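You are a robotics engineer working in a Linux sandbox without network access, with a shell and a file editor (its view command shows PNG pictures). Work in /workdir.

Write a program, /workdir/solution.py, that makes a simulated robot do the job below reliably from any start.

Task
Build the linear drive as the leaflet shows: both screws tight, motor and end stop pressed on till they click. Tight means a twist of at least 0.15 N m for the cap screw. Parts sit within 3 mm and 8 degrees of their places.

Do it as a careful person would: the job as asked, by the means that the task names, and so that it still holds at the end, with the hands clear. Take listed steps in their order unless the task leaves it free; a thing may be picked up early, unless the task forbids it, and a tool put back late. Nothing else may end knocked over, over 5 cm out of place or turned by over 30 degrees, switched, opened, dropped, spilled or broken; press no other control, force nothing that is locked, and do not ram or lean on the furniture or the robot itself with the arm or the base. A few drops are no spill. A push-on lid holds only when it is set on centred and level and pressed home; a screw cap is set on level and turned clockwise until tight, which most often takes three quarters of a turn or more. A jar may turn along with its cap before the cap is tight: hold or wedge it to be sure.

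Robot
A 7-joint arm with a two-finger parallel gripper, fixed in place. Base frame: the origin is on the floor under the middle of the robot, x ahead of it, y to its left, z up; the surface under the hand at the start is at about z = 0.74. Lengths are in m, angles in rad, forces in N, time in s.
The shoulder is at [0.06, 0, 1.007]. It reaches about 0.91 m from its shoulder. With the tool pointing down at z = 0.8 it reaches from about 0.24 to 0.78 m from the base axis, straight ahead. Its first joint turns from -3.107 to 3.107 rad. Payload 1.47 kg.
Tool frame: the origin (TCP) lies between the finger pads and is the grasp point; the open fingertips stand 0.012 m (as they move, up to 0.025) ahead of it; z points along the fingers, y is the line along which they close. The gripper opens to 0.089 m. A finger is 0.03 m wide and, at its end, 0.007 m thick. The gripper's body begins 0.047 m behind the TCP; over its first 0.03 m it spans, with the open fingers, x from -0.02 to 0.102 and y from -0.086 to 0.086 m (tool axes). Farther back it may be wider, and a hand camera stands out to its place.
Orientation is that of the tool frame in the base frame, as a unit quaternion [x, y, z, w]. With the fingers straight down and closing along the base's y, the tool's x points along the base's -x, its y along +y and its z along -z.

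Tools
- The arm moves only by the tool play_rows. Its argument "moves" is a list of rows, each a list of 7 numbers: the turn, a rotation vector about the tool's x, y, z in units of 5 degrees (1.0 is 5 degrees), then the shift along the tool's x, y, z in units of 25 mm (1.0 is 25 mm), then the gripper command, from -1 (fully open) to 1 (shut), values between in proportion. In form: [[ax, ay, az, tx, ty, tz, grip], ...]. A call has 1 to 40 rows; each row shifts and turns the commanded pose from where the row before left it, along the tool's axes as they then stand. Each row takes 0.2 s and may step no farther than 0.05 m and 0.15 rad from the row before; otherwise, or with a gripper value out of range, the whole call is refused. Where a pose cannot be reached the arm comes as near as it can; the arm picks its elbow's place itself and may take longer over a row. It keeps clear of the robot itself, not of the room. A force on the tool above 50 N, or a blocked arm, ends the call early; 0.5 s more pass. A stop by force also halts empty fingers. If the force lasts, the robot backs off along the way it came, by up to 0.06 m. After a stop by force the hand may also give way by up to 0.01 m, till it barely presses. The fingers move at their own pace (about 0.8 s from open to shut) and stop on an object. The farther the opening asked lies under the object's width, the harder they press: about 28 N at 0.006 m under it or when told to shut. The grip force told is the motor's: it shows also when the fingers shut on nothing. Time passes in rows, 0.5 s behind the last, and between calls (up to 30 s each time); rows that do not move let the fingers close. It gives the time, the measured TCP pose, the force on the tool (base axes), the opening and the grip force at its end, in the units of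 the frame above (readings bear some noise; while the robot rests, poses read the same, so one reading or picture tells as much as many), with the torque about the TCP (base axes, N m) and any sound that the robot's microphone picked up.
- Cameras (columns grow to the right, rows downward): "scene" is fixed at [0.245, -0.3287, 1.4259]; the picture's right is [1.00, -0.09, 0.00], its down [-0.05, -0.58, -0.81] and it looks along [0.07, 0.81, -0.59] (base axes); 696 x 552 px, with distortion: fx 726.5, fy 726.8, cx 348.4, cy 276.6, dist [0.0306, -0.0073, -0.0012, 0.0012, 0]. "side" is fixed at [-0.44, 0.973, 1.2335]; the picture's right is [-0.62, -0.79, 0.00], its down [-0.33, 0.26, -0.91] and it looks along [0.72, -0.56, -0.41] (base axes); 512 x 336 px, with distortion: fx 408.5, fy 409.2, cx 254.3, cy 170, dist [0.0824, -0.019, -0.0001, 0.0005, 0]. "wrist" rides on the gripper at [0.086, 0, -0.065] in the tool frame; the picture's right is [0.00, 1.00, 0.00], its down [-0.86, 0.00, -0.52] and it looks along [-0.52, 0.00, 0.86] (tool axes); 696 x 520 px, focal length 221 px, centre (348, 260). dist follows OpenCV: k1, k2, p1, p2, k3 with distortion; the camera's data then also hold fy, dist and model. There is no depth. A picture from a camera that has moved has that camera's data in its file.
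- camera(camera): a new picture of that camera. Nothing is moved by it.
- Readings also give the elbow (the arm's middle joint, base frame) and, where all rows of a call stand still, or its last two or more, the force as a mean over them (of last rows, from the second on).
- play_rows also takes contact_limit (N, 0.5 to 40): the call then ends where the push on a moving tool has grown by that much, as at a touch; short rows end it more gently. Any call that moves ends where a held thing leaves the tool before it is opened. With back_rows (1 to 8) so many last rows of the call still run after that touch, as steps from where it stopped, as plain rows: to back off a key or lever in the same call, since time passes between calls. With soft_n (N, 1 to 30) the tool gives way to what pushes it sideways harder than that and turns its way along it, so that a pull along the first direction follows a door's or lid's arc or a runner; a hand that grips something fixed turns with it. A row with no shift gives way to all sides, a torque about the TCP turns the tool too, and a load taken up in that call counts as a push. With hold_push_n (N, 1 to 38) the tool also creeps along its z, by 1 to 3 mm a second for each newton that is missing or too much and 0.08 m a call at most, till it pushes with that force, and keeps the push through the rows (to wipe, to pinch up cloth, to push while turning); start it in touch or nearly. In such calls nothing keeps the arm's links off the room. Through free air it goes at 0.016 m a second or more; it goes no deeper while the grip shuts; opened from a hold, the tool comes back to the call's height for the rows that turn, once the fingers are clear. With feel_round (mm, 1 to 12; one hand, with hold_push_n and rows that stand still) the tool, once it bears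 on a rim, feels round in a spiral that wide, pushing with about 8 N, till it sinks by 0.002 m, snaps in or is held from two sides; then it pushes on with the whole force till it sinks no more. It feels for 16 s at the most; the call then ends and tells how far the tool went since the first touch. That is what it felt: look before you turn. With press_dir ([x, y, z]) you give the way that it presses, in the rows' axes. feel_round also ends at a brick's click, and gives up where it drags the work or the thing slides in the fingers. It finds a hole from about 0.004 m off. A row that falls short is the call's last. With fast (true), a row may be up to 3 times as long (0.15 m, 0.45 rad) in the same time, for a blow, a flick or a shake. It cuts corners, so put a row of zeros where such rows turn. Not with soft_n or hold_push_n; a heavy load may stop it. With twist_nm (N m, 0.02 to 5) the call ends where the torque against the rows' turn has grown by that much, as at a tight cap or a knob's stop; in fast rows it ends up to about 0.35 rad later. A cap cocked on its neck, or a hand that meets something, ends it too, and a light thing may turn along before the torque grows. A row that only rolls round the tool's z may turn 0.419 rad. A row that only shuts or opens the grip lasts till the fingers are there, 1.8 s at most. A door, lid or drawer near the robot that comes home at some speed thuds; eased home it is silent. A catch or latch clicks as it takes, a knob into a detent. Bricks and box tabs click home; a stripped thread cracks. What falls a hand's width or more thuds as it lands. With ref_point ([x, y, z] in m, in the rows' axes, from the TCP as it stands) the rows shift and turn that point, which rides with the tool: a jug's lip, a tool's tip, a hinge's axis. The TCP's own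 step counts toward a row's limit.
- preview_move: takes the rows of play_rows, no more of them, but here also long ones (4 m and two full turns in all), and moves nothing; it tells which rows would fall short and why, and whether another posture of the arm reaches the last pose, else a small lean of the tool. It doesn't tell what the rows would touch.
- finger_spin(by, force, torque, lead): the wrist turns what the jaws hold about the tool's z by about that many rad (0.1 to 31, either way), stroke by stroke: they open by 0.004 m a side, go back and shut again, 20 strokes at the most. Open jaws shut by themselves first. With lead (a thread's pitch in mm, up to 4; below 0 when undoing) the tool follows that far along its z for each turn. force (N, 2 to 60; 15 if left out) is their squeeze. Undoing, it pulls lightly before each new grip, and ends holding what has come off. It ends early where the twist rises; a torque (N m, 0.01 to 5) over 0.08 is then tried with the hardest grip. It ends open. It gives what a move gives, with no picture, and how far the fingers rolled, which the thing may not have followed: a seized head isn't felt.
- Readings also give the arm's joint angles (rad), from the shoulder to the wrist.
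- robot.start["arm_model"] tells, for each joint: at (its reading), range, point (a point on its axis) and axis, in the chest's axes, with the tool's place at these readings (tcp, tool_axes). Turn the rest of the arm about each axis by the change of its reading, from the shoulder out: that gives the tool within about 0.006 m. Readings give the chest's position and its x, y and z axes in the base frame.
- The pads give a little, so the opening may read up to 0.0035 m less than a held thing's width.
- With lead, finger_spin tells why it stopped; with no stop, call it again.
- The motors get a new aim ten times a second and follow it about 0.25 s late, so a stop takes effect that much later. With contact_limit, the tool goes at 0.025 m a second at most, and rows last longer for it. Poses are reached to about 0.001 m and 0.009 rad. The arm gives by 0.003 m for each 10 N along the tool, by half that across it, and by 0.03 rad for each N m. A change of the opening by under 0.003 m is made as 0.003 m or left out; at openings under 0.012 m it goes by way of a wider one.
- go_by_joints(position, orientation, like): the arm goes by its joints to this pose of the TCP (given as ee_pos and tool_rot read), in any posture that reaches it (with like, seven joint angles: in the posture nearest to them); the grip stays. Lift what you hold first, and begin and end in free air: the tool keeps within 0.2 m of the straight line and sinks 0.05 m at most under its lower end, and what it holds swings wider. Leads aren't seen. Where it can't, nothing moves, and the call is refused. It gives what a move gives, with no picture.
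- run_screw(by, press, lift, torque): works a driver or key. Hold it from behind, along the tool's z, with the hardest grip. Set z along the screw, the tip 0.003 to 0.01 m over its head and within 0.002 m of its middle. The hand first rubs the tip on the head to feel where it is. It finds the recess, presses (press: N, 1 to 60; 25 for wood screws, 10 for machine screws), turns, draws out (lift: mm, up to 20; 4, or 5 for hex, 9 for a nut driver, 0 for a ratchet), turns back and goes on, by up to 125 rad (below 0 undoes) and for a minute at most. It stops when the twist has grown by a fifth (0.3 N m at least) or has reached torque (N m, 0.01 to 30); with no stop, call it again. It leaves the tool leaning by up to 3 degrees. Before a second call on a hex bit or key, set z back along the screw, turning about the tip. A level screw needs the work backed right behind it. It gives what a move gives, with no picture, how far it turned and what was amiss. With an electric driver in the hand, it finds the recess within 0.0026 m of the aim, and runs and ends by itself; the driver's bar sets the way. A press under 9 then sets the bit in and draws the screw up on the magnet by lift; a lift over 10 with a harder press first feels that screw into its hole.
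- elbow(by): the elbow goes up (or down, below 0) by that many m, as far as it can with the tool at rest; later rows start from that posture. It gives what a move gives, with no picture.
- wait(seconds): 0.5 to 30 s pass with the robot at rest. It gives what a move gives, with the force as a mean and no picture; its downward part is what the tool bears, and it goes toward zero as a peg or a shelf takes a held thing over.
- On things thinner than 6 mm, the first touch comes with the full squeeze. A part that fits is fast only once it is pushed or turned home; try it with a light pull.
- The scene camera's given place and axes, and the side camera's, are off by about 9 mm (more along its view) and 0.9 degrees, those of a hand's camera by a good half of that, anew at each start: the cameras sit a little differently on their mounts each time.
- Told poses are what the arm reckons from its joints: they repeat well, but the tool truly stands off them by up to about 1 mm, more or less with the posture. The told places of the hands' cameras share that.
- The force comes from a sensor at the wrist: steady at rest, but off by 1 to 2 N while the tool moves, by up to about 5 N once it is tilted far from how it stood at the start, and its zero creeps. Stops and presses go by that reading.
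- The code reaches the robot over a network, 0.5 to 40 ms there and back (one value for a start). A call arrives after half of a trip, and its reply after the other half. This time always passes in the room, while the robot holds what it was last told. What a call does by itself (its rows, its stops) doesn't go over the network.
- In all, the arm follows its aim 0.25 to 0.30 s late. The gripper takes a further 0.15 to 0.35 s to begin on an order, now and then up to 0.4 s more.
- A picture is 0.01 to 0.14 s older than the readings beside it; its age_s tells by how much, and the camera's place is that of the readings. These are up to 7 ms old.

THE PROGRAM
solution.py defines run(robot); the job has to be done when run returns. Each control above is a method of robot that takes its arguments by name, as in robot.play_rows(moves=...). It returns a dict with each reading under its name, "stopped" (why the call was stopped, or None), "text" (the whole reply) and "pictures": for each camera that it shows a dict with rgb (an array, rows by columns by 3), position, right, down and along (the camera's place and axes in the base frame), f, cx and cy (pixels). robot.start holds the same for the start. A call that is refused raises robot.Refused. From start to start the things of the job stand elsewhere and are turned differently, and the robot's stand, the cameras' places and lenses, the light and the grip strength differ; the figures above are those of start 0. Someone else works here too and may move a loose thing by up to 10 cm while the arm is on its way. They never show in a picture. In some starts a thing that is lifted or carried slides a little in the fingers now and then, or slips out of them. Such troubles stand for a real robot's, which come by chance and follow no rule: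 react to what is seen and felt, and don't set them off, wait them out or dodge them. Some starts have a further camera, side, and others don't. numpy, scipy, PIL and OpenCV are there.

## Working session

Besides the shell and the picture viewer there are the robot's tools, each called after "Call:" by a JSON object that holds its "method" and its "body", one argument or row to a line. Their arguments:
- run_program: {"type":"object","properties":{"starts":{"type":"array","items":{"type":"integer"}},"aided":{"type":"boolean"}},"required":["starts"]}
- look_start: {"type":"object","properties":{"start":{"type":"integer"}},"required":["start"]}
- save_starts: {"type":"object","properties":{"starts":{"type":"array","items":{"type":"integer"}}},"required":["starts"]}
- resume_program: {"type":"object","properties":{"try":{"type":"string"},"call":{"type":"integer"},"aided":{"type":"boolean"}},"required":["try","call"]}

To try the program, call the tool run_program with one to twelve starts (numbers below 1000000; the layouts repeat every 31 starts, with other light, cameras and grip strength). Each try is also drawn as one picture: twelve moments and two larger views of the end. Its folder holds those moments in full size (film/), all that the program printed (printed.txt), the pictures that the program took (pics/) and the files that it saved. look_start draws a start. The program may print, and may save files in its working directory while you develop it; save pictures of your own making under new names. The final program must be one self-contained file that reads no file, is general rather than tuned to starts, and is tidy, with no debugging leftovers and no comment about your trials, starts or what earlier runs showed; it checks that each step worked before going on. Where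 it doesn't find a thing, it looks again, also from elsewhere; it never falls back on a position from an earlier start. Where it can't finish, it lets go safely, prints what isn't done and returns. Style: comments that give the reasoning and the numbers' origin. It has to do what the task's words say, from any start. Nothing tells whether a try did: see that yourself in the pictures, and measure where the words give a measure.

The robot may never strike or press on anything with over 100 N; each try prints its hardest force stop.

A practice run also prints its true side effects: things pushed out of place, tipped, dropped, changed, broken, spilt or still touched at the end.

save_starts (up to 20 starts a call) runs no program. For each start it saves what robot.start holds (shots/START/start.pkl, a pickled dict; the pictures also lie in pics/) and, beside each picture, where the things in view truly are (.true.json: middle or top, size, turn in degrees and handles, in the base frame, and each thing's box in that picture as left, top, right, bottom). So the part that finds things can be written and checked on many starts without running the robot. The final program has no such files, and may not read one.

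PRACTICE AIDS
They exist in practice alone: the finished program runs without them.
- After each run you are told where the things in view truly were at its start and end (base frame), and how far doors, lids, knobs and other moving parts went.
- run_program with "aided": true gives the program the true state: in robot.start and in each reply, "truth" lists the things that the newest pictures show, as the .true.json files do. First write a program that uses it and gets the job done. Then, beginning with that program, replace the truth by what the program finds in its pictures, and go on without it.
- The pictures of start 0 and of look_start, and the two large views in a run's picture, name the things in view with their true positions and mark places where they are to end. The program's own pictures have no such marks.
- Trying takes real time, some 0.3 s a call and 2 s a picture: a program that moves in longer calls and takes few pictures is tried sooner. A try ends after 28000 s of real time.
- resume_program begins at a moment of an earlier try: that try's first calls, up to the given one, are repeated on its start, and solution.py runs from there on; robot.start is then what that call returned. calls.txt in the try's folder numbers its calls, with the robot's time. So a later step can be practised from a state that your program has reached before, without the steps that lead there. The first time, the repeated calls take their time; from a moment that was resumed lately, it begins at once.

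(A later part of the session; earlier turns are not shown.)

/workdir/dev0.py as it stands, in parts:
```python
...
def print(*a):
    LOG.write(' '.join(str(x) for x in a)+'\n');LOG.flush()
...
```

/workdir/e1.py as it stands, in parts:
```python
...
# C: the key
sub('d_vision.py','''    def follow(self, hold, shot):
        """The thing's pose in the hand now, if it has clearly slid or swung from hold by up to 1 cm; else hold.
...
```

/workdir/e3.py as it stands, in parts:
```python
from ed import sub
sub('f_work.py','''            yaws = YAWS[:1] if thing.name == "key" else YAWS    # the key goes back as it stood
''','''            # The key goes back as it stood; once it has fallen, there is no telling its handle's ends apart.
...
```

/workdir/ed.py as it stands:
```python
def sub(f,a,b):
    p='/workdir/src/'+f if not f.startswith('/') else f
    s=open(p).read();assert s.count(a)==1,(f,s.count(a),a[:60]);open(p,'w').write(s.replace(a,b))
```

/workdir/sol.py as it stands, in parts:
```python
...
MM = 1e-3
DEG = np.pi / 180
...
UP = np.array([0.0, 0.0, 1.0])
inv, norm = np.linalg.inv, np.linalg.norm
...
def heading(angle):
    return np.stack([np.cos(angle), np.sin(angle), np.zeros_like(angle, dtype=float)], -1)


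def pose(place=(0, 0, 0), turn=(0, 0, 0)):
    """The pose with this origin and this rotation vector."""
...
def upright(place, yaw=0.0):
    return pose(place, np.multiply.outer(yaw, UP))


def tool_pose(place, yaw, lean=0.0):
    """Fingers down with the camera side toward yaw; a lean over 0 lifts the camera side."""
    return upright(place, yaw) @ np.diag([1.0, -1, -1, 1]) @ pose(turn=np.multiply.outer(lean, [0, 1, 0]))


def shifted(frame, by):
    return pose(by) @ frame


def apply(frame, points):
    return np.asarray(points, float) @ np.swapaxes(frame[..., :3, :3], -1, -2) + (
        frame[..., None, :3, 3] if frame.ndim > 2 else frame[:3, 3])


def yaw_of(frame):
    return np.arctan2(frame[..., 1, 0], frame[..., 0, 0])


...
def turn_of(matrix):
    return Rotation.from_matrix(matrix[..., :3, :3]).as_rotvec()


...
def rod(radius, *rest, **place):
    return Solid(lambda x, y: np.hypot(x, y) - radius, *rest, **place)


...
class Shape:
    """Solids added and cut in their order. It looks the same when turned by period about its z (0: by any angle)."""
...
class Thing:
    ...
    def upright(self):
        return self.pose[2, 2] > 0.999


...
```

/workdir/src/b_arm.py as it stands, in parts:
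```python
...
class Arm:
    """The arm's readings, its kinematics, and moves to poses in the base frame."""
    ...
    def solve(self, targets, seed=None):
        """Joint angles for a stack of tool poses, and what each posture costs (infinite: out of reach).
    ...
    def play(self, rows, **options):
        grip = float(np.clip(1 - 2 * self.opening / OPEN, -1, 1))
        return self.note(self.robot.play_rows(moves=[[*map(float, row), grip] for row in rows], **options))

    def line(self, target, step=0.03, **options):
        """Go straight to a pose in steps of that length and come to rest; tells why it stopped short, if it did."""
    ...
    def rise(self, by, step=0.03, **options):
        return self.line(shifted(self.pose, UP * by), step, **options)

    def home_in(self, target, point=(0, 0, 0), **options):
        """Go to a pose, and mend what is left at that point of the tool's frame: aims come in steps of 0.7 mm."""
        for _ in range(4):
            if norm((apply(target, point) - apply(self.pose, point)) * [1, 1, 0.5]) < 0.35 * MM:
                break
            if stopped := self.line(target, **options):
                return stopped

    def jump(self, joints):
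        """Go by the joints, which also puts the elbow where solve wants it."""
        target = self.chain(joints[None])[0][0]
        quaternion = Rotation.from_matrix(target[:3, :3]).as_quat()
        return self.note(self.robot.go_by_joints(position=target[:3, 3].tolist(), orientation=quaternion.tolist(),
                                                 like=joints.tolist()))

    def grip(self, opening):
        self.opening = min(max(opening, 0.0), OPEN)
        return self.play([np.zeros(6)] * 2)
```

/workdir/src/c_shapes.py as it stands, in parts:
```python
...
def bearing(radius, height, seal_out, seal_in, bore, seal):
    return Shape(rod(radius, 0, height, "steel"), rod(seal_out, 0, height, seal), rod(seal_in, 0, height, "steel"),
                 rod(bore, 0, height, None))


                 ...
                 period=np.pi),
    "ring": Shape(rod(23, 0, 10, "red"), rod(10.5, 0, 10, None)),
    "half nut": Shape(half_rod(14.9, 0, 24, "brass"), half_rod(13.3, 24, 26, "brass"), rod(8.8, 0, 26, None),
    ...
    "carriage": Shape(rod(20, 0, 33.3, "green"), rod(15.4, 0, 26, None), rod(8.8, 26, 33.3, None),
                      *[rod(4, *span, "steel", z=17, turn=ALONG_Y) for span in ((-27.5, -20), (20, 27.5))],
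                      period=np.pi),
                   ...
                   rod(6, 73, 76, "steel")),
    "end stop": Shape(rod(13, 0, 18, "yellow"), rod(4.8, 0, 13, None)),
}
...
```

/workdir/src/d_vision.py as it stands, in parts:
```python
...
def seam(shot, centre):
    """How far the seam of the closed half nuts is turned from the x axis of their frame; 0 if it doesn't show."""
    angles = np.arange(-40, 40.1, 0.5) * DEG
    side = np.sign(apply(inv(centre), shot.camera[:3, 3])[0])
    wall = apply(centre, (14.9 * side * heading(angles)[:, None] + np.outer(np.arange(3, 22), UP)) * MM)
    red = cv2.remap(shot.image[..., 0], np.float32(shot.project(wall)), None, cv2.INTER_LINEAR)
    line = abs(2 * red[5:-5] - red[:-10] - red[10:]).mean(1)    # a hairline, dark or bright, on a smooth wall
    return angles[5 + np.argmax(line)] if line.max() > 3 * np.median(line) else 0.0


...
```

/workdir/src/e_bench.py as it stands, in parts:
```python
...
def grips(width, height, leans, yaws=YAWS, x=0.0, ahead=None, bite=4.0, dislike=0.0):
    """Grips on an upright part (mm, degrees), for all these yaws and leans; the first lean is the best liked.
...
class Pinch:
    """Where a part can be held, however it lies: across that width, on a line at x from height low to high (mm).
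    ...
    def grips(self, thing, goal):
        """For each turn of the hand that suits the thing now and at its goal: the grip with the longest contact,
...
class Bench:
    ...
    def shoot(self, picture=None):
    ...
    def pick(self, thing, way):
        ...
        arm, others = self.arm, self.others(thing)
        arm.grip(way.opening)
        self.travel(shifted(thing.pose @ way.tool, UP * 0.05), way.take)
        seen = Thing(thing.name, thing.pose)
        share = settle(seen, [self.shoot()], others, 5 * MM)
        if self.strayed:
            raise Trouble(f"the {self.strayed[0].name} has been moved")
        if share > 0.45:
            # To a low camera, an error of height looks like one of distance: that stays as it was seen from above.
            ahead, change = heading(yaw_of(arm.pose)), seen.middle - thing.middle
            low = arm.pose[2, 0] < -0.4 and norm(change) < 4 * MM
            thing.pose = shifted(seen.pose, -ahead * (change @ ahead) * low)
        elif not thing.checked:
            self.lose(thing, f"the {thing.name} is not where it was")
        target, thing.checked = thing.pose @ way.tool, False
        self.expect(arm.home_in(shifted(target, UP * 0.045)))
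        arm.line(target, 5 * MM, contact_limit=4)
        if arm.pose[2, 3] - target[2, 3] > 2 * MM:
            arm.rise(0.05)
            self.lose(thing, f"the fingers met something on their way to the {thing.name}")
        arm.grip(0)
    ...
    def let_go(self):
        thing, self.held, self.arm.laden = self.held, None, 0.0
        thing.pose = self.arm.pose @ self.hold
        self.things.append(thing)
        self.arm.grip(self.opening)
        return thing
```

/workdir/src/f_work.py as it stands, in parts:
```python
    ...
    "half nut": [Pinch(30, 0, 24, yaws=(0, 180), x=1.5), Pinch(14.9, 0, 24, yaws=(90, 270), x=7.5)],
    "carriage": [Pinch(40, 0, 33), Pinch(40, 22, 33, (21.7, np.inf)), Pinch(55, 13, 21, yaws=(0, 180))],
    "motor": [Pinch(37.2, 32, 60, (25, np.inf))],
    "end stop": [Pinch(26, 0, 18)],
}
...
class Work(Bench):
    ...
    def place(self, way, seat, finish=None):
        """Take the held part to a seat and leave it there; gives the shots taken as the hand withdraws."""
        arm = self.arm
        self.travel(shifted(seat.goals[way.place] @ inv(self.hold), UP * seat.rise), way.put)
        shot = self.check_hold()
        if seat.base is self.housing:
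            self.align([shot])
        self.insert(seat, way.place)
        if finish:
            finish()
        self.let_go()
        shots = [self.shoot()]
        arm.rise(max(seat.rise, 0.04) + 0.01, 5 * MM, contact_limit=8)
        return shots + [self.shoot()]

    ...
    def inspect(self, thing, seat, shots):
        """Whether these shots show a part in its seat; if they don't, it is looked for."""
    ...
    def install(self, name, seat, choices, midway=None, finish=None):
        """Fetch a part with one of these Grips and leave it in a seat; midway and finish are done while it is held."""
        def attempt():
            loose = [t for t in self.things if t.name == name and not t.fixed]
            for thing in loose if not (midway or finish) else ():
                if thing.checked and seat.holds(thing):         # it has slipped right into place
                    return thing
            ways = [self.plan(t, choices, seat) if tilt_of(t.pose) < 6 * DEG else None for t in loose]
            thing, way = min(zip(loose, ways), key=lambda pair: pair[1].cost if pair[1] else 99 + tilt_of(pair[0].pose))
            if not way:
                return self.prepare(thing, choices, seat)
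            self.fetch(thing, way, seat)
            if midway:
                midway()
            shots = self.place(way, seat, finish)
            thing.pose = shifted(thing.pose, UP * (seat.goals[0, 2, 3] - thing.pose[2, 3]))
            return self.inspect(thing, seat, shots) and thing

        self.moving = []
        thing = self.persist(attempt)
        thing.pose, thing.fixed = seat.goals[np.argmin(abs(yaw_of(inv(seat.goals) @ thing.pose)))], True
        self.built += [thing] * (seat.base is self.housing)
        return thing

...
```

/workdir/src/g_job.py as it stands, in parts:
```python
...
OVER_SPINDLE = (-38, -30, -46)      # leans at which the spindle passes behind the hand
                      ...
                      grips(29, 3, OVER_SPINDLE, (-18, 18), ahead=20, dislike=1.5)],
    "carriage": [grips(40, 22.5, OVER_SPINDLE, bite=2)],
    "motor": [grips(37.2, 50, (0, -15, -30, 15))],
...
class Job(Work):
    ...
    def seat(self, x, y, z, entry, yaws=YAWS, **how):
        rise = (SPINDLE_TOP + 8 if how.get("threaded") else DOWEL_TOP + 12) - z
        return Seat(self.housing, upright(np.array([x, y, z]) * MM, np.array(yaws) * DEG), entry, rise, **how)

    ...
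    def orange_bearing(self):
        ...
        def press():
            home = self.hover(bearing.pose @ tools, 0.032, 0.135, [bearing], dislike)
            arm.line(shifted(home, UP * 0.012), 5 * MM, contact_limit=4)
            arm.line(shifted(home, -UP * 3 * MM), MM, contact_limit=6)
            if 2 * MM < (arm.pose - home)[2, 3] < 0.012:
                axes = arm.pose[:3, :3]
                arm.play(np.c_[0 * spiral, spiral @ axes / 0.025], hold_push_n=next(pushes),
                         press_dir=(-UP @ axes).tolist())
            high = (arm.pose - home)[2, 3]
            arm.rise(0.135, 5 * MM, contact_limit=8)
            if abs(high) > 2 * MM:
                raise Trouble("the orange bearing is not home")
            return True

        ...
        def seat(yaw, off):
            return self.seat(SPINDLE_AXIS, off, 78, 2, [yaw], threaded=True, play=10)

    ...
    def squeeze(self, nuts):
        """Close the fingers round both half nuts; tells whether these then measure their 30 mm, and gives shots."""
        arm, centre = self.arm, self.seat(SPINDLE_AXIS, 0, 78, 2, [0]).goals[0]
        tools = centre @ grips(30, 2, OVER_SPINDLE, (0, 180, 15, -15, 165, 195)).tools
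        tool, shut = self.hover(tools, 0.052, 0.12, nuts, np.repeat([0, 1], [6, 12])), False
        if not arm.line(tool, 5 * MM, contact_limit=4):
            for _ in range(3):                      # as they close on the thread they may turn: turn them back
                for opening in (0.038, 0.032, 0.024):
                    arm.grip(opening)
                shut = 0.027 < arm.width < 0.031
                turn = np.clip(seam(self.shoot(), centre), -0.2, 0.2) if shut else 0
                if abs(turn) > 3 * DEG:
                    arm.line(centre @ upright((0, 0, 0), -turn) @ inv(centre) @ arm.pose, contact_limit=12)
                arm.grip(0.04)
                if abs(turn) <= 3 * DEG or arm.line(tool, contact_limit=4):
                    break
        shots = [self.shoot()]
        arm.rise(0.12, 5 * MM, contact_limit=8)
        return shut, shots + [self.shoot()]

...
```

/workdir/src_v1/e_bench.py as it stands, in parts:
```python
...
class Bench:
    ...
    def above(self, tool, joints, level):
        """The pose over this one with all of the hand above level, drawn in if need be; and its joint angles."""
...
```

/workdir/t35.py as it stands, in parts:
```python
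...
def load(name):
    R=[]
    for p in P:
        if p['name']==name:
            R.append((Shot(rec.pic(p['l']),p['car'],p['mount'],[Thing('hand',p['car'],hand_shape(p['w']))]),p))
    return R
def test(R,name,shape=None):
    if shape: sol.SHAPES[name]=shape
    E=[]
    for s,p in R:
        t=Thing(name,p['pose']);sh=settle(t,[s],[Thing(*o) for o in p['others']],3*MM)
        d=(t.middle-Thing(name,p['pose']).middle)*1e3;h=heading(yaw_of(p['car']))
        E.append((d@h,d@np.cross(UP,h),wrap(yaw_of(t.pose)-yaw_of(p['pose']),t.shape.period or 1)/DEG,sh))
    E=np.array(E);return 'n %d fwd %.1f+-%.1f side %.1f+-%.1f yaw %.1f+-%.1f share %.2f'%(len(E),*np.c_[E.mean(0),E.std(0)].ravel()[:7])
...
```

```bash
cd /workdir && sed -n 270,340p src/g_job.py; cat dev.py; cat t35.py t39.py t34.py ed.py
```

```text
        """Set a part on and press it till its catch is heard: in the fingers, and if they slide, with their tips."""
        arm = self.arm

        def press(force):
            for push in (force, force + 6):
                if "snap" not in arm.heard:
                    arm.play([np.zeros(6)] * 15, hold_push_n=push)
            arm.play([np.zeros(6)] * 10, hold_push_n=1)
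            return "snap" in arm.heard

        def with_tips():
            top = apply(part.pose, (0, 0, part.shape.high[2])) + UP * seat.short
            self.hover(tool_pose(top + UP * (fingertip(0) + 2 * MM), YAWS * DEG), MM, 0.015, [part])
            arm.rise(-0.019 - seat.short, 2 * MM, contact_limit=4)
            clicked = press(30)
            arm.rise(0.04)
            if not clicked:
                raise Trouble(f"the {name} has not clicked")
            return True

        arm.heard = ""
        part = self.install(name, seat, GRIPS[name], finish=lambda: press(force))
        if "snap" not in arm.heard:
            self.persist(with_tips, 3)

    def steps(self):
        on_spindle = functools.partial(self.build_in, threaded=True)
        return {
            "finding the parts": self.survey,
            "the black bearing": lambda: self.build_in("black bearing", SPINDLE_AXIS, 0, 11, 5),
            "the gears": self.gears,
            "the spindle": self.spindle,
            "the cover": self.cover,
            "setting in the screws": lambda: [self.build_in("screw", *hole, 46, 6) for hole in SCREW_HOLES],
            "tightening the screws": self.screws,
            "the orange bearing": self.orange_bearing,
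            "the ring": lambda: on_spindle("ring", SPINDLE_AXIS, 0, 68, 5, push=10),
            "the half nuts": self.half_nuts,
            "the carriage": lambda: on_spindle("carriage", SPINDLE_AXIS, 0, 78, 26, (0, 180), slack=5.5),
            "the motor": lambda: self.press_on("motor", self.seat(PINION_AXIS, 0, 37, 15, short=1, slack=3.3), 25),
            "the end stop": lambda: self.press_on(
                "end stop", self.seat(SPINDLE_AXIS, 0, 179, 13, short=10, threaded=True), 20),
        }

    def give_up(self):
        """Set down what the hand holds, if need be just where it is, and draw the hand up."""
            if self.arm.laden:
                self.put_aside()
        with contextlib.suppress(Trouble):
            if self.arm.laden:
                self.arm.rise(TABLE - self.lowest(self.arm.pose), 8 * MM, contact_limit=4)
        if self.held:
            self.let_go()
        self.arm.rise(max(1.0 - self.arm.pose[2, 3], 0.0), 0.01, contact_limit=10)


def run(robot):
    job = Job(robot)
    steps = job.steps()
    for name, step in list(steps.items()):
        try:
            step()
        except Exception as reason:                 # whatever it is, the hand must let go safely
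            print(f"Stopped: {reason}. Not done: {', '.join(steps)}.")
            job.give_up()
            return
        del steps[name]
    print("The linear drive is built.")
# ---- dev wrapper (appended by build.py)
import os as _os, pickle as _pk, time as _tm, builtins as _bi
_LOG = open('log.txt', 'w') if 'runs' in _os.getcwd() else None
np.set_printoptions(precision=4, suppress=True, linewidth=200)
def log(*a):
    _bi.print(*a, file=_LOG, flush=True)
class Rec:
    def __init__(s, r):
        s.r = r; s.start = r.start; s.Refused = r.Refused; s.n = 0; s.last = r.start; s.f = open('rec.pkl', 'wb'); s.tag = ''; s.truth = {}
        _pk.dump(dict(n=0, name='start', kw={}, out={k: v for k, v in r.start.items() if k != 'pictures'}), s.f)
    def __getattr__(s, name):
        def call(**kw):
            t = _tm.time()
            try: out = getattr(s.r, name)(**kw)
            except s.r.Refused as e:
                log('   !! REFUSED', name, np.round(kw.get('position', 0), 3), np.round(kw.get('like', 0), 2), 'from', s.last['joint angles'], str(e)[:300])
                if globals().get('STOP_REFUSED'): raise SystemExit
                raise
            s.n += 1
            o = {k: v for k, v in out.items() if k != 'pictures'}
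            o['pictures'] = {c: {k: v for k, v in p.items() if k != 'rgb'} for c, p in (out.get('pictures') or {}).items()}
            if name == 'camera': s.seen = out.get('truth')
            else: s.last = o; o.pop('truth', None)
            _pk.dump(dict(n=s.n, name=name, kw=kw, out=o, real=_tm.time() - t, tag=s.tag, last=s.last), s.f); s.f.flush()
            return out
        return call
from vz import *
import sol,sys
P=pickle.load(open('picks.pkl','rb'))
def load(name):
    R=[]
    for p in P:
        if p['name']==name:
            R.append((Shot(rec.pic(p['l']),p['car'],p['mount'],[Thing('hand',p['car'],hand_shape(p['w']))]),p))
    return R
def test(R,name,shape=None):
    if shape: sol.SHAPES[name]=shape
    E=[]
    for s,p in R:
        t=Thing(name,p['pose']);sh=settle(t,[s],[Thing(*o) for o in p['others']],3*MM)
        d=(t.middle-Thing(name,p['pose']).middle)*1e3;h=heading(yaw_of(p['car']))
        E.append((d@h,d@np.cross(UP,h),wrap(yaw_of(t.pose)-yaw_of(p['pose']),t.shape.period or 1)/DEG,sh))
    E=np.array(E);return 'n %d fwd %.1f+-%.1f side %.1f+-%.1f yaw %.1f+-%.1f share %.2f'%(len(E),*np.c_[E.mean(0),E.std(0)].ravel()[:7])
if __name__=='__main__':
  for name in dict.fromkeys(p['name'] for p in P): print('%-15s'%name,test(load(name),name),flush=True)
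from t35 import *
from t18 import shots_of
import glob
D=[]
for d in sorted(glob.glob('runs/03[56]_*')):
    d=d.split('/')[1];sd=sorted(glob.glob(f'runs/{d}/state_*.pkl'),key=lambda f:int(f.split('_')[-1][:-4]))
    if not sd: continue
    n=int(sd[0].split('_')[-1][:-4]);S,TH=shots_of(d,sd[0],0,n);t=[t for t in all_truth(S) if t.name=='carriage'][0]
    S=[s for s in S if (s.look_up(apply(t.pose,t.shape.hulls[0]))!=HIDDEN).mean()>.4];S=sorted(S,key=lambda s:norm(s.camera[:3,3]-t.middle))[:3]
    D.append((S,t.pose,[o for o in TH if o.name!='carriage']))
R=load('carriage')
for r,z,L in ((4.5,17,27.5),(5,17,27.5),(4,17,28),(4.5,17,28),(4,16.3,27.7),(4.4,16.3,27.7),(4,17.7,27.7),(4.4,17.7,27.7)):
    sh=Shape(rod(20,0,33.3,'green'),rod(15.4,0,26,None),rod(8.8,26,33.3,None),*[rod(r,*sp,'steel',z=z,turn=ALONG_Y) for sp in((-L,-20),(20,L))],period=np.pi)
    a=test(R,'carriage',sh);e=[]
    for i,(S,p,O) in enumerate(D):
        k=Thing('carriage',p@upright((0,0,0),(4 if i%2 else -4)*DEG));settle(k,S,O,2*MM);e.append(wrap(yaw_of(k.pose)-yaw_of(p),np.pi)/DEG)
    print(r,z,L,a,'| survey rms %.1f max %.1f'%(np.sqrt(np.mean(np.square(e))),np.abs(e).max()),flush=True)
cv2.imwrite('v/a.png',np.vstack([np.hstack([overlay(s,[Thing('carriage',p['pose'])],size=350,dots=k) for s,p in R[:4]]) for k in (0,1)]))
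# collect pre-pick shots with truth
from vz import *
from t18 import shots_of
import glob,re
out=[]
for d in sorted(glob.glob('runs/03[56]_*')):
    d=d.split('/')[1];sd=sorted(glob.glob(f'runs/{d}/state_*.pkl'))
    if not sd: continue
    st_=pickle.load(open(sd[0],'rb'));mount=st_['plain']['mount'];told=st_['plain']['told_mount']
    L=rec.load(d);cams={l['n']:l for l in L if l['name']=='camera'}
    for m in re.finditer(r'(\d+) \d+s pick ([a-z ]+) \[([^\]]*)\] w (\d+) lean (-?\d+)',open(f'runs/{d}/log.txt').read()):
        n=min(k for k in cams if k>int(m.group(1)));l=cams[n];name=m.group(2);at=np.array(m.group(3).split(),float)
        TT=true_things(l['out'].get('truth') or []);c=[t for t in TT if t.name==name and norm(t.middle-at)<.006 and t.t['tilt']<1]
        if not c: continue
        p=rec.pic(l);car=pose(l['last']['ee_pos'],turn_of(camera_pose(p)@inv(told)))
        out.append(dict(d=d,n=n,name=name,lean=int(m.group(5)),car=car,mount=mount,w=round(l['last']['gripper_width']*1000),pose=c[0].pose,l=l,others=[(t.name,t.pose) for t in TT if t is not c[0] and t.t['tilt']<1]))
pickle.dump(out,open('picks.pkl','wb'));print(len(out))
def sub(f,a,b):
    p='/workdir/src/'+f if not f.startswith('/') else f
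    s=open(p).read();assert s.count(a)==1,(f,s.count(a),a[:60]);open(p,'w').write(s.replace(a,b))
```

```bash
cd /workdir && cat > t40.py <<'E'
from t35 import *
def b(radius,height,so,si,bore,seal,k):
    outer=[rod(radius,1,height-1,'steel')]+([rod(radius-1,0,height,'steel')] if k else [])
    return Shape(*outer,rod(so,0,height,seal),rod(si,0,height,'steel'),rod(bore,0,height,None))
for name,a in (('black bearing',(17.5,11,14.65,10.4,7.5,'dark')),('orange bearing',(21,12,18,13.2,10,'orange'))):
    R=load(name);print(name,test(R,name))
    for k in (0,1): print(' ',k,test(R,name,b(*a,k)))
R=load('ring');print('ring',test(R,'ring'),'\n',test(R,'ring',Shape(rod(23,1.3,8.7,'red'),rod(21.7,0,10,'red'),rod(10.5,0,10,None))))
R=load('end stop');print('end stop',test(R,'end stop'),'\n',test(R,'end stop',Shape(rod(13,0,15.5,'yellow'),rod(11.2,15.5,18,'yellow'),rod(4.8,0,13,None))))
E
python t40.py; grep -h "seam\|squeeze" runs/036_*/log.txt runs/035_*/log.txt | head -70
```

```text
black bearing n 23 fwd 0.5+-0.4 side 0.0+-0.3 yaw 0.0+-0.0 share 0.67
  0 n 23 fwd 0.4+-0.4 side 0.0+-0.3 yaw 0.0+-0.0 share 0.72
  1 n 23 fwd 0.4+-0.4 side -0.0+-0.3 yaw 0.0+-0.0 share 0.72
orange bearing n 18 fwd 0.9+-1.1 side 0.2+-0.4 yaw 0.0+-0.0 share 0.55
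  0 n 18 fwd 0.2+-0.6 side 0.1+-0.4 yaw 0.0+-0.0 share 0.68
  1 n 18 fwd 0.1+-0.6 side 0.1+-0.4 yaw 0.0+-0.0 share 0.66
ring n 17 fwd 1.5+-1.6 side -0.0+-0.6 yaw 0.0+-0.0 share 0.55 
 n 17 fwd 0.2+-0.6 side -0.0+-0.4 yaw 0.0+-0.0 share 0.82
end stop n 16 fwd 1.7+-0.6 side 0.0+-0.3 yaw 0.0+-0.0 share 0.64 
 n 16 fwd 0.2+-0.5 side -0.0+-0.4 yaw 0.0+-0.0 share 0.81
    seam -4.0 [41.0, -139.0] housing -45
    seam 1.0 [44.0, -136.0] housing -45
    squeeze True
    seam -5.0 [42.0, -138.0] housing -45
    seam 2.0 [47.0, -133.0] housing -45
    squeeze True
    seam -6.5 [-141.0, 39.0] housing -45
    seam -4.0 [-135.0, 45.0] housing -45
    seam 24.0 [-131.0, 49.0] housing -45
    squeeze True
    seam 5.0 [-175.0, 5.0] housing -90
    seam 2.5 [-179.0, 1.0] housing -90
    squeeze True
    seam 1.0 [44.0, -136.0] housing -45
    squeeze True
    seam -4.5 [177.0, -3.0] housing -90
    seam 1.0 [-179.0, 1.0] housing -90
    squeeze True
    seam -2.0 [-133.0, 47.0] housing -45
    squeeze True
    seam -4.0 [41.0, -139.0] housing -45
    seam -1.0 [45.0, -135.0] housing -45
    squeeze True
    seam 1.0 [45.0, -135.0] housing -45
    squeeze True
    seam -5.0 [39.0, -141.0] housing -45
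    seam -0.5 [44.0, -136.0] housing -45
    squeeze True
    seam -4.5 [-142.0, 38.0] housing -45
    seam -2.5 [-138.0, 42.0] housing -45
    squeeze True
    seam -4.5 [-139.0, 41.0] housing -45
    seam 4.0 [-134.0, 46.0] housing -45
    seam -4.0 [-137.0, 43.0] housing -45
    squeeze True
    seam 0.0 [2.0, -178.0] housing -90
    squeeze True
    seam -3.5 [-4.0, 176.0] housing -90
    seam 1.0 [-1.0, 179.0] housing -90
    squeeze True
    seam -6.5 [40.0, -140.0] housing -45
    seam -0.5 [46.0, -134.0] housing -45
    squeeze True
```

```bash
cd /workdir && ls runs/036_start117 | head -30; ls runs | tail -15; tail -12 runs/036_start117/log.txt; tail -5 runs/036_start117/printed.txt; cat rec.py
```

```text
calls.txt
film
film.png
log.txt
pics
printed.txt
rec.pkl
solution.py
state_117.pkl
state_1180.pkl
state_226.pkl
state_277.pkl
state_348.pkl
state_430.pkl
state_728.pkl
state_772.pkl
state_801.pkl
state_87.pkl
state_915.pkl
state_946.pkl
035_start122
035_start123
035_start131
036_start105
036_start107
036_start113
036_start115
036_start117
036_start122
036_start123
036_start124
036_start125
036_start126
036_start127
036_start128
    1174 1791s inserted h 0.4 lean -0 guide (-0.1 0.4 -0.6|-0 tilt 0/0)
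    inspect True 0.65 seat (-0.7 0.8 0.0|0 tilt 0/0)
    click ['snap']
STEP 1180 the end stop
1180 1801s INSTALL end stop
  1180 1801s pick end stop [0.4484 0.1301 0.749 ] w 26 lean 0 cost 0.1
   picked w 0.0258 F 28 err (0.1 2.0 0.0|0 tilt 0/0) share 0.62
    1197 1826s hold err (-1.9 1.6 0.2|0 tilt 0/1) 
    1205 1834s inserted h 8.2 lean 0 guide (0.8 0.8 -0.6|0 tilt 0/0)
    inspect True 0.54 seat (-2.6 -0.0 -1.0|0 tilt 0/1)
    click ['snap']
END 1211 1845.1 cpu 312 MB 298
Trying again: the key has slid in the fingers or misses the screw, which is not tight.
Trying again: a part has slipped out of the fingers.
Trying again: a part has slipped out of the fingers.
Trying again: a part has slipped out of the fingers.
The linear drive is built.
import pickle,cv2,numpy as np,glob,os
np.set_printoptions(precision=4,suppress=True,linewidth=200)
def load(d):
    L=[];f=open(f'/workdir/runs/{d}/rec.pkl','rb')
    try:
        while 1: L.append(pickle.load(f))
    except (EOFError,pickle.UnpicklingError): pass
    files=sorted(glob.glob(f'/workdir/runs/{d}/pics/*.png'),key=lambda f:int(os.path.basename(f).split('_')[0]));files=[f for f in files if int(os.path.basename(f).split('_')[0])>0]
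    cams=[l for l in L if l['name']=='camera']
    for l,f in zip(cams[::-1],files[::-1]): l['file']=f
    return L
def shots(d,tag=None): return [l for l in load(d) if l['name']=='camera' and (tag is None or l['tag'].startswith(tag))]
def pic(l):
    p=dict(next(iter(l['out']['pictures'].values())));p['rgb']=cv2.imread(l['file'])[...,::-1].copy();return p
```

```bash
cd /workdir && cat > fin.py <<'E'
# final places in the housing's frame from the last truths of aided runs
from vz import *
import glob,sys
for d in sorted(glob.glob(f'runs/{sys.argv[1]}_start*'),key=lambda d:int(d.split('start')[1])):
    d=d.split('/')[1];L=[l for l in rec.load(d) if l['name']=='camera' and l['out'].get('truth')]
    last={}
    for l in L[-12:]:
        names={t['name'] for t in l['out']['truth']}
        for n in names: last[n]=[t for t in l['out']['truth'] if t['name']==n]
    if 'gear housing' not in last: print(d,'?');continue
    h=last['gear housing'][0];H=upright(h['centre'],np.radians(h['yaw']));o=[]
    for n,x in (('short threaded spindle',-20),('yellow end stop',-20),('green nut carriage',-20),('red buffer ring',-20),('large orange ball bearing',-20),('black motor',32.5)):
        for t in last.get(n,[]):
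            p=apply(inv(H),t['centre'])*1e3-[x,0,0];o.append('%s %4.1f %4.1f z%.1f'%(n.split()[-1][:4],p[0],p[1],t['centre'][2]*1e3))
    print(d,' | '.join(o))
E
python fin.py 036; python fin.py 035
```

```text
036_start105 spin -0.5  0.7 z842.0 | stop -0.5  2.1 z929.0 | carr  0.2  0.0 z835.0 | ring  0.2  0.0 z813.0 | bear  0.2  0.0 z802.0 | moto  0.7 -0.7 z815.0
036_start107 spin -0.5  0.7 z842.0 | stop -0.5  2.1 z929.0 | carr -0.5  0.7 z835.0 | ring  0.2  0.0 z813.0 | bear  0.2  0.0 z802.0 | moto  0.7  0.7 z815.0
036_start113 spin  0.2  0.0 z841.0 | stop  0.2  0.0 z928.0 | carr  0.9  0.7 z835.0 | ring  0.2  0.0 z813.0 | bear  0.2  0.0 z802.0 | moto  0.7 -0.7 z815.0
036_start115 spin -0.0  0.0 z841.0 | stop -0.0 -1.0 z928.0 | carr -0.0  0.0 z835.0 | ring -0.0  0.0 z813.0 | bear -0.0  0.0 z802.0 | moto  0.5  0.0 z815.0
036_start117 spin  0.2  1.4 z842.0 | stop  1.6  2.8 z929.0 | carr  0.2  1.4 z835.0 | ring  0.2  1.4 z813.0 | bear  0.2  1.4 z802.0 | moto  0.7  0.7 z815.0
036_start122 spin -0.0  1.0 z841.0 | stop  1.0  2.0 z929.0 | carr -0.0  1.0 z835.0 | ring -0.0  0.0 z813.0 | bear -0.0  0.0 z802.0 | moto  0.5  0.0 z815.0
036_start123 spin -0.5 -0.7 z841.0 | stop  0.2 -1.4 z928.0 | carr -0.5 -0.7 z835.0 | ring -0.5 -0.7 z813.0 | bear -0.5 -0.7 z802.0 | moto  0.0  0.0 z815.0
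036_start124 spin  0.2  0.0 z841.0 | stop -1.2  0.0 z928.0 | carr -0.5 -0.7 z835.0 | ring  0.2  0.0 z813.0 | bear  0.2  0.0 z802.0 | moto  0.0  0.0 z815.0
036_start125 spin  0.2  0.0 z841.0 | stop  0.2  0.0 z928.0 | carr  0.2  0.0 z835.0 | ring  0.2  0.0 z813.0 | bear  0.2  0.0 z802.0 | moto  0.7  0.7 z815.0
036_start126 spin -1.2  0.0 z841.0 | stop -1.2  0.0 z928.0 | carr -1.2  0.0 z835.0 | ring -0.5  0.7 z813.0 | bear -0.5  0.7 z802.0 | moto  0.0  0.0 z815.0
036_start127 spin  0.2  0.0 z841.0 | stop  0.2  1.4 z928.0 | carr  0.2  1.4 z835.0 | ring  0.2  0.0 z813.0 | bear  0.2  0.0 z802.0 | moto  0.0  0.0 z815.0
036_start128 spin  0.9  0.7 z841.0 | stop  0.2  1.4 z928.0 | carr  0.2  1.4 z835.0 | ring  0.2  1.4 z813.0 | bear  0.2  0.0 z802.0 | moto  0.7  0.7 z815.0
035_start105 spin  0.9  0.7 z842.0 | stop 292.9 -183.8 z749.0 | carr 37.0 -154.1 z757.0 | ring 116.9 -232.6 z745.0 | bear -175.9 -44.5 z746.0 | moto 340.1 -109.6 z778.0
035_start107 spin -3.3  0.7 z842.0 | stop 216.6 -200.8 z749.0 | carr 19.3 -231.2 z757.0 | ring 160.0 -130.1 z745.0 | bear -3.3  0.7 z815.0 | moto 19.8 -87.7 z778.0
035_start110 spin  0.0  0.0 z841.0 | stop  1.0  1.0 z928.0 | carr  0.0  0.0 z835.0 | ring  0.0  1.0 z813.0 | bear  0.0  0.0 z802.0 | moto  0.5  0.0 z815.0
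035_start112 spin -1.0  1.0 z841.0 | stop -2.0  1.0 z929.0 | carr -1.0  1.0 z835.0 | ring -1.0  0.0 z813.0 | bear  0.0  0.0 z802.0 | moto  0.5  1.0 z815.0
035_start113 spin  0.9  0.7 z841.0 | stop 163.5 -197.3 z749.0 | carr -62.7 -221.3 z757.0 | ring -96.7 -126.6 z745.0 | bear -14.6 -140.7 z746.0 | moto 310.4 68.6 z778.0
035_start115 spin -0.0 -1.0 z841.0 | stop 187.0 212.0 z749.0 | carr 418.0 -57.0 z757.0 | ring 159.0 -132.0 z745.0 | bear -56.0 -170.0 z746.0 | moto 72.5 201.0 z778.0
035_start117 spin -6.9  1.4 z842.0 | stop 245.6 -221.3 z749.0 | carr 190.4 -145.0 z757.0 | ring 64.5 -197.3 z745.0 | bear -4.7  0.7 z811.0 | moto 270.1 -219.2 z778.0
035_start122 spin  1.0  0.0 z842.0 | stop 52.0 184.0 z749.0 | carr 122.0 129.0 z757.0 | ring -143.0 63.0 z745.0 | bear -312.0 -118.0 z746.0 | moto 75.5 -75.0 z778.0
035_start123 spin 180.5 60.1 z835.0 | stop 178.4 -50.9 z749.0 | carr 292.9 -161.2 z757.0 | ring -103.7 -227.0 z745.0 | bear -202.7 -152.0 z746.0 | moto 189.5 243.2 z778.0
035_start131 spin  0.9  0.7 z842.0 | stop  1.6  0.0 z929.0 | carr  0.2  0.0 z835.0 | ring  0.2  0.0 z813.0 | bear  0.9  0.7 z802.0 | moto  0.0  0.0 z815.0
```

```bash
cd /workdir && cat > t41.py <<'E'
from vz import *
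import sys
for d in sys.argv[1:]:
    L=[l for l in rec.load(d) if l.get('tag')=='end stop'];print(d)
    k=[i for i,l in enumerate(L) if 'hold_push_n' in l['kw']][0]
    for l in L[k-6:k+8]:
        o=l['out']
        if l['name']=='camera':
            print('   cam',[(t['name'][:8],t['centre']) for t in o['truth'] if 'stop' in t['name'] or 'spindle' in t['name'] or 'gear hou' in t['name']]);continue
        print('  ',l['n'],{k:v for k,v in l['kw'].items() if k!='moves'},len(l['kw'].get('moves',[])),o['ee_pos'],o['ft_force'],o['gripper_width'],o.get('heard'),(o['stopped'] or '')[:30])
E
python t41.py 036_start117 036_start105 036_start122 | cut -c1-220
```

```text
036_start117
   1200 {'contact_limit': 12} 2 [0.4325, 0.4617, 0.9726] [-0.7, 0.2, 0.3] 0.0258 None 
   1201 {'contact_limit': 12} 2 [0.4335, 0.4612, 0.9727] [-0.7, 0.2, 0.4] 0.0258 None 
   1202 {'contact_limit': 4} 3 [0.4321, 0.4614, 0.9652] [-0.9, 0.2, 0.4] 0.0258 None 
   1203 {'contact_limit': 6} 2 [0.4332, 0.4609, 0.9652] [-0.9, 0.0, 0.5] 0.0258 None 
   1204 {'contact_limit': 6} 2 [0.4331, 0.4611, 0.9654] [-0.9, 0.1, 0.5] 0.0258 None 
   1205 {'contact_limit': 5} 6 [0.433, 0.4613, 0.9566] [-0.9, -0.1, 0.4] 0.0258 None 
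   1206 {'hold_push_n': 20} 15 [0.4338, 0.4639, 0.9487] [-3.2, -1.5, 19.4] 0.0258 snap 
   1207 {'hold_push_n': 1} 10 [0.4328, 0.4615, 0.9488] [-0.1, 1.0, 0.5] 0.0258 None 
   1208 {} 2 [0.4327, 0.4617, 0.9487] [-0.8, 0.1, 0.6] 0.036 None 
   cam [('short th', [0.432, 0.461, 0.842]), ('yellow e', [0.434, 0.461, 0.929]), ('gear hou', [0.445, 0.446, 0.77])]
   1210 {'contact_limit': 8} 12 [0.4325, 0.4614, 0.9986] [-0.8, 0.2, 0.4] 0.036 None 
   cam [('short th', [0.432, 0.461, 0.842]), ('yellow e', [0.434, 0.461, 0.929]), ('gear hou', [0.445, 0.446, 0.77])]
036_start105
   1274 {} 2 [0.2907, 0.5296, 0.9642] [0.0, -1.0, 0.5] 0.0256 None 
   1275 {'contact_limit': 12} 2 [0.2907, 0.5297, 0.9641] [0.0, -1.0, 0.6] 0.0256 None 
   1276 {'contact_limit': 12} 2 [0.2916, 0.53, 0.9639] [0.0, -1.0, 0.5] 0.0256 None 
   1277 {'contact_limit': 12} 2 [0.2903, 0.5306, 0.9636] [-0.1, -0.9, 0.5] 0.0256 None 
   1278 {'contact_limit': 12} 2 [0.2918, 0.5299, 0.9648] [0.0, -0.9, 0.5] 0.0256 None 
   1279 {'contact_limit': 5} 6 [0.2913, 0.5304, 0.9609] [-0.2, -0.7, 1.2] 0.0256 None stopped in row 6: the force on
   1280 {'hold_push_n': 20} 15 [0.2919, 0.5339, 0.9519] [-1.7, -3.6, 19.3] 0.026 None 
   1281 {'hold_push_n': 26} 15 [0.2929, 0.5341, 0.9326] [-1.3, -4.1, 20.0] 0.0256 snap 
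   1282 {'hold_push_n': 1} 10 [0.2915, 0.5311, 0.933] [-0.5, 0.0, 0.7] 0.0256 None 
   1283 {} 2 [0.2915, 0.5311, 0.933] [0.0, -0.9, 0.6] 0.0355 None 
   cam [('short th', [0.29, 0.532, 0.842]), ('yellow e', [0.291, 0.533, 0.929]), ('gear hou', [0.304, 0.517, 0.77])]
   1285 {'contact_limit': 8} 12 [0.291, 0.5305, 0.9826] [-0.2, -0.9, 0.5] 0.0355 None 
   cam [('short th', [0.29, 0.532, 0.842]), ('yellow e', [0.291, 0.533, 0.929]), ('gear hou', [0.304, 0.517, 0.77])]
036_start122
   1011 {'contact_limit': 4} 4 [0.5304, 0.1699, 0.9631] [-0.3, 0.3, 0.2] 0.0256 None 
   1012 {'contact_limit': 6} 2 [0.5306, 0.169, 0.9621] [-0.3, 0.3, 0.2] 0.0256 None 
   1013 {'contact_limit': 6} 2 [0.5303, 0.1702, 0.9632] [-0.3, 0.3, 0.1] 0.0256 None 
   1014 {'contact_limit': 6} 2 [0.5305, 0.1699, 0.9618] [-0.4, 0.2, 0.0] 0.0256 None 
   1015 {'contact_limit': 6} 2 [0.5297, 0.169, 0.9631] [-0.2, 0.1, 0.0] 0.0256 None 
   1016 {'contact_limit': 5} 6 [0.5311, 0.1697, 0.9575] [-0.4, 0.2, 0.8] 0.0256 None stopped in row 6: the force on
   1017 {'hold_push_n': 20} 15 [0.5334, 0.1706, 0.945] [-4.5, -0.2, 19.9] 0.026 snap 
   1018 {'hold_push_n': 1} 10 [0.5315, 0.1703, 0.9449] [-0.2, 0.7, 2.6] 0.0256 None 
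   1019 {} 2 [0.5308, 0.1699, 0.9437] [-0.2, 0.5, 0.2] 0.036 None 
   cam [('short th', [0.531, 0.17, 0.841]), ('yellow e', [0.532, 0.169, 0.929]), ('gear hou', [0.53, 0.15, 0.77])]
   1021 {'contact_limit': 8} 12 [0.5313, 0.17, 0.994] [-0.3, 0.3, 0.0] 0.036 None 
   cam [('short th', [0.531, 0.17, 0.841]), ('yellow e', [0.532, 0.169, 0.929]), ('gear hou', [0.53, 0.15, 0.77])]
```

```bash
cd /workdir && grep -h "^    spindle" runs/036_*/log.txt | tr -d '\n' | sed 's/    spindle//g'; echo; for s in 105 107 113 115 122 123 124 125 126 127 128; do echo $s $(sed -n '/INSTALL end stop/,$p' runs/036_start$s/log.txt | grep -v STEP| tr '\n' ' ' | cut -c1-420); done
```

```text
 (0.3 -0.1 -0.0|0 tilt 1/1) (1.3 0.1 -0.0|0 tilt 1/1) (-0.2 0.6 -0.0|0 tilt 1/1) (-0.4 -0.7 -0.0|0 tilt 1/1) (0.5 -0.1 1.0|0 tilt 1/1) (-0.6 0.5 1.0|0 tilt 0/0) (0.2 -0.1 1.0|0 tilt 0/1) (0.2 -0.4 1.0|0 tilt 0/0) (-0.5 0.5 -0.0|0 tilt 1/1) (-0.4 0.4 -0.0|0 tilt 1/1) (-0.2 0.1 -0.0|0 tilt 0/1) (-1.0 0.4 1.0|0 tilt 0/0) (0.1 0.3 1.0|0 tilt 1/0) (0.8 -0.8 1.0|0 tilt 0/0) (-0.1 -0.5 -0.0|0 tilt 1/1) (0.3 -0.6 1.0|0 tilt 0/0) (-0.9 0.8 -0.0|0 tilt 1/1) (-1.4 0.9 1.0|0 tilt 0/0) (-1.1 -0.0 1.0|0 tilt 0/1) (-0.6 0.2 1.0|0 tilt 0/0) (-0.4 0.0 1.0|0 tilt 0/0) (-0.5 -0.4 1.0|0 tilt 0/0) (-0.2 0.5 1.0|0 tilt 0/1) (0.1 0.2 1.0|0 tilt 0/0)
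105 1248 2039s INSTALL end stop 1248 2039s pick end stop [0.3674 0.1921 0.749 ] w 26 lean -0 cost 0.1 picked w 0.0256 F 22 err (1.6 1.4 0.0|0 tilt 0/0) share 0.63 1267 2064s hold err (2.1 0.5 0.3|0 tilt 0/0) 1273 2070s hold err (2.6 0.7 -0.1|0 tilt 0/0) 1279 2076s inserted h 12.6 lean 0 guide (0.6 -0.7 -0.6|-0 tilt 0/0) inspect True 0.42 seat (-0.6 -2.5 -1.0|0 tilt 0/1) click ['snap'] END 1286
107 878 1364s INSTALL end stop 878 1364s pick end stop [0.301 0.3058 0.749 ] w 26 lean 0 cost 0.1 picked w 0.0256 F 28 err (-1.2 0.8 -0.0|0 tilt 0/0) share 0.58 899 1389s hold err (0.6 1.2 -0.6|0 tilt 0/0) 907 1398s inserted h 12.1 lean 0 guide (-0.4 -0.1 -0.6|-0 tilt 0/0) 914 1412s LOOK AGAIN end stop [0.2889 0.6009 0.928 ] lastfit 0.47 180 (1.9 1.9 -7.0|0 tilt 0/39) closely end stop 1.66 [0.2874 0.
113 985 1536s INSTALL end stop 985 1536s pick end stop [0.337 0.2776 0.749 ] w 26 lean 0 cost 0.1 picked w 0.0259 F 28 err (0.8 2.0 -0.0|0 tilt 0/0) share 0.57 1005 1563s hold err (-1.9 1.0 0.5|0 tilt 0/0) 1011 1570s inserted h 7.7 lean -0 guide (-0.3 0.1 -0.6|-0 tilt 0/0) inspect True 0.57 seat (-0.3 0.3 0.0|0 tilt 0/0) click ['snap'] END 1017 1580.7 cpu 226 MB 296
115 947 1450s INSTALL end stop 947 1450s pick end stop [0.7414 0.1339 0.749 ] w 26 lean -15 cost 0.2 picked w 0.0259 F 28 err (0.8 -1.9 -0.0|0 tilt 0/0) share 0.62 965 1482s hold err (2.0 -0.4 -0.2|0 tilt 0/0) 971 1490s inserted h 12.2 lean -15 guide (0.1 -0.5 -0.6|0 tilt 0/0) inspect True 0.43 seat (1.1 -0.2 0.0|0 tilt 0/1) click ['snap'] END 977 1500.2 cpu 248 MB 299
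122 994 1521s INSTALL end stop 994 1521s pick end stop [0.7136 0.1188 0.749 ] w 26 lean 0 cost 0.1 picked w 0.0260 F 28 err (-1.9 0.4 0.0|0 tilt 0/0) share 0.67 1010 1540s hold err (-1.1 0.9 -0.6|0 tilt 0/1) SLID [-0.0127 -0. -3.25 ] -0.0 1016 1548s inserted h 11.8 lean -0 guide (-0.0 -0.3 -0.6|0 tilt 0/0) inspect True 0.59 seat (-2.3 1.3 -1.0|0 tilt 0/1) click ['snap'] END 1022 1558.3 cpu 254 M
123 1354 2099s INSTALL end stop 1354 2099s pick end stop [0.4157 0.3317 0.749 ] w 26 lean 0 cost 0.0 picked w 0.0260 F 28 err (2.0 0.5 0.0|0 tilt 0/0) share 0.61 1374 2124s hold err (1.7 1.0 0.1|0 tilt 0/0) 1384 2135s inserted h 9.9 lean 1 guide (0.3 -0.2 -0.6|0 tilt 0/0) inspect True 0.73 seat (1.0 0.8 0.0|0 tilt 0/0) click ['snap'] END 1390 2145.1 cpu 390 MB 331
124 747 1145s INSTALL end stop 747 1145s pick end stop [0.6413 0.3988 0.749 ] w 26 lean -15 cost 0.2 picked w 0.0259 F 28 err (1.8 -2.8 -0.0|0 tilt 0/0) share 0.65 768 1174s hold err (2.8 0.0 -0.6|0 tilt 0/0) 776 1184s inserted h 8.3 lean -15 guide (0.1 -0.1 -0.6|0 tilt 0/0) inspect True 0.43 seat (0.7 -0.7 0.0|0 tilt 0/0) click ['snap'] END 782 1195.0 cpu 141 MB 297
125 801 1222s INSTALL end stop 801 1222s pick end stop [0.6422 0.2048 0.749 ] w 26 lean 0 cost 0.1 picked w 0.0255 F 28 err (0.7 3.3 0.0|0 tilt 0/0) share 0.62 823 1258s hold err (-0.6 2.8 0.4|0 tilt 0/0) 833 1268s inserted h 10.0 lean 0 guide (-0.9 1.2 -0.6|0 tilt 0/0) inspect True 0.81 seat (-1.0 1.0 0.0|0 tilt 0/0) click ['snap'] END 839 1279.0 cpu 171 MB 297
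126 1053 1679s INSTALL end stop 1053 1679s pick end stop [0.5298 0.2054 0.749 ] w 26 lean 15 cost 0.2 picked w 0.0255 F 28 err (-1.2 0.9 0.0|0 tilt 0/0) share 0.73 1074 1707s hold err (-1.9 0.9 -0.4|0 tilt 0/0) 1080 1714s inserted h 8.7 lean 15 guide (-1.6 0.4 -0.6|-0 tilt 0/0) inspect True 0.79 seat (-0.8 -0.4 0.0|0 tilt 0/0) click ['snap'] END 1086 1724.7 cpu 282 MB 298
127 820 1225s INSTALL end stop 820 1225s pick end stop [0.4142 0.2923 0.749 ] w 26 lean 15 cost 0.2 picked w 0.0260 F 23 err (0.1 0.9 0.0|0 tilt 0/0) share 0.60 837 1246s hold err (0.4 0.6 0.1|0 tilt 0/0) 843 1252s inserted h 10.3 lean 14 guide (-0.1 0.6 -0.6|0 tilt 0/0) 849 1263s LOOK AGAIN end stop [0.3979 0.428 0.928 ] lastfit 0.76 178 (0.9 2.0 -0.0|0 tilt 0/1) closely end stop 1.67 [0.3966 0.4258
128 828 1295s INSTALL end stop 828 1295s pick end stop [0.6356 0.4803 0.749 ] w 26 lean 15 cost 0.2 picked w 0.0259 F 25 err (0.3 0.2 -0.0|0 tilt 0/0) share 0.68 846 1319s hold err (0.6 0.1 -0.0|0 tilt 0/0) 850 1324s inserted h 10.3 lean 15 guide (0.5 0.3 -0.6|0 tilt 0/0) inspect True 0.79 seat (-0.6 -0.5 0.0|0 tilt 0/0) click ['snap'] END 856 1334.7 cpu 159 MB 297
```

```bash
cd /workdir && cp -r src src_v2 && cat > p1.py <<'E'
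from ed import sub
sub('c_shapes.py','''    return Shape(rod(radius, 0, height, "steel"), rod(seal_out, 0, height, seal), rod(seal_in, 0, height, "steel"),
                 rod(bore, 0, height, None))''','''    return Shape(rod(radius, 1, height - 1, "steel"), rod(radius - 1, 0, height, "steel"),
                 rod(seal_out, 0, height, seal), rod(seal_in, 0, height, "steel"), rod(bore, 0, height, None))''')
sub('c_shapes.py','Shape(rod(23, 0, 10, "red"), rod(10.5, 0, 10, None))','Shape(rod(23, 1.3, 8.7, "red"), rod(21.7, 0, 10, "red"), rod(10.5, 0, 10, None))')
sub('c_shapes.py','*[rod(4, *span, "steel", z=17','*[rod(5, *span, "steel", z=17')
sub('c_shapes.py','Shape(rod(13, 0, 18, "yellow"), rod(4.8, 0, 13, None))','Shape(rod(13, 0, 15.5, "yellow"), rod(11.2, 15.5, 18, "yellow"), rod(4.8, 0, 13, None))')
sub('f_work.py','Pinch(40, 22, 33, (21.7, np.inf))','Pinch(40, 23, 33, (22.3, np.inf))')
sub('f_work.py','"end stop": [Pinch(26, 0, 18)]','"end stop": [Pinch(26, 0, 16)]')
sub('g_job.py','grips(40, 22.5, OVER_SPINDLE, bite=2)','grips(40, 23, OVER_SPINDLE, bite=2)')
sub('e_bench.py','''            # To a low camera, an error of height looks like one of distance: that stays as it was seen from above.
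            ahead, change = heading(yaw_of(arm.pose)), seen.middle - thing.middle
            low = arm.pose[2, 0] < -0.4 and norm(change) < 4 * MM
            thing.pose = shifted(seen.pose, -ahead * (change @ ahead) * low)
''','''            # A low camera tells distance and yaw badly: unless the thing has moved, they stay as seen from above.
            aside, change = arm.pose[:3, 1], seen.middle - thing.middle
            low = arm.pose[2, 0] < -0.4 and norm(change) < 4 * MM and norm(turn_of(seen.pose @ inv(thing.pose))) < 0.15
            thing.pose = shifted(thing.pose, aside * (change @ aside) * [1, 1, 0]) if low else seen.pose
''')
sub('d_vision.py','''    return angles[5 + np.argmax(line)] if line.max() > 3 * np.median(line) else 0.0''','''    likely = line * np.exp(-(angles[5:-5] / 0.3) ** 2)          # farther out, it is rather a glint
    return angles[5 + np.argmax(likely)] if likely.max() > 2.5 * np.median(line) else 0.0''')
sub('g_job.py','''            for _ in range(3):                      # as they close on the thread they may turn: turn them back
                for opening in (0.038, 0.032, 0.024):
                    arm.grip(opening)
                shut = 0.027 < arm.width < 0.031
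                turn = np.clip(seam(self.shoot(), centre), -0.2, 0.2) if shut else 0
                if abs(turn) > 3 * DEG:
                    arm.line(centre @ upright((0, 0, 0), -turn) @ inv(centre) @ arm.pose, contact_limit=12)
                arm.grip(0.04)
                if abs(turn) <= 3 * DEG or arm.line(tool, contact_limit=4):
                    break
''','''            for allowed in (3 * DEG, 4.5 * DEG, 6 * DEG):       # they may turn as they close; the task allows 8
                for opening in (0.038, 0.032, 0.024):
                    arm.grip(opening)
                shut = 0.027 < arm.width < 0.031
                turn = np.clip(seam(self.shoot(), centre), -0.2, 0.2) if shut else 0
                if abs(turn) > allowed:
                    arm.line(centre @ upright((0, 0, 0), -turn) @ inv(centre) @ arm.pose, contact_limit=12)
                arm.grip(0.04)
                if abs(turn) <= allowed or arm.line(tool, contact_limit=4):
                    break
''')
sub('b_arm.py','''    def home_in(self''','''    def bear_down(self, force, steps):
        """Push straight down with that force, however the tool leans, while it makes these steps in the base frame."""
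        axes = self.pose[:3, :3]
        return self.play(np.c_[0 * steps, steps @ axes / 0.025], hold_push_n=force, press_dir=(-UP @ axes).tolist())

    def home_in(self''')
sub('g_job.py','''                axes = arm.pose[:3, :3]
                arm.play(np.c_[0 * spiral, spiral @ axes / 0.025], hold_push_n=next(pushes),
                         press_dir=(-UP @ axes).tolist())
''','''                arm.bear_down(next(pushes), spiral)
''')
sub('g_job.py','''                    arm.play([np.zeros(6)] * 15, hold_push_n=push)
            arm.play([np.zeros(6)] * 10, hold_push_n=1)
''','''                    arm.bear_down(push, np.zeros((15, 3)))
            arm.bear_down(1, np.zeros((10, 3)))
''')
sub('f_work.py','''        if finish:
            finish()
        self.let_go()''','''        self.held.fixed = bool(finish and finish())
        self.let_go()''')
sub('f_work.py','''        """Fetch a part with one of these Grips and leave it in a seat; midway and finish are done while it is held."""''','''        """Fetch a part with one of these Grips and leave it in a seat.

        midway and finish are done while it is held; finish tells whether the part is known to be home.
        """''')
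sub('f_work.py','for thing in loose if not (midway or finish) else ():','for thing in loose if not midway else ():')
sub('f_work.py','return self.inspect(thing, seat, shots) and thing','return (thing.fixed or self.inspect(thing, seat, shots)) and thing')
E
python p1.py && python build.py && cat > tp.py <<'E'

def run(robot):
    arm=Arm(robot);arm.grip(0)
    T=tool_pose((0.25,0.33,0.80),0.9,-30*DEG);q,c=arm.solve(T[None]);print(c);arm.jump(q[0])
    print(arm.rise(-0.06,2*MM,contact_limit=4),arm.pose[:3,3],arm.force)
    for f in (10,20,1):
        print(arm.bear_down(f,np.zeros((15,3))),arm.pose[:3,3],arm.force,arm.reply['text'][:300])
    spiral = np.diff(heading(np.arange(37) * np.pi / 6) * np.linspace(0, 3 * MM, 37)[:, None], axis=0)
    print(arm.bear_down(9,spiral),arm.pose[:3,3],arm.force,arm.reply['text'][:300])
    arm.rise(0.1)
E
python build.py tp.py
```

```text
(no output)
```

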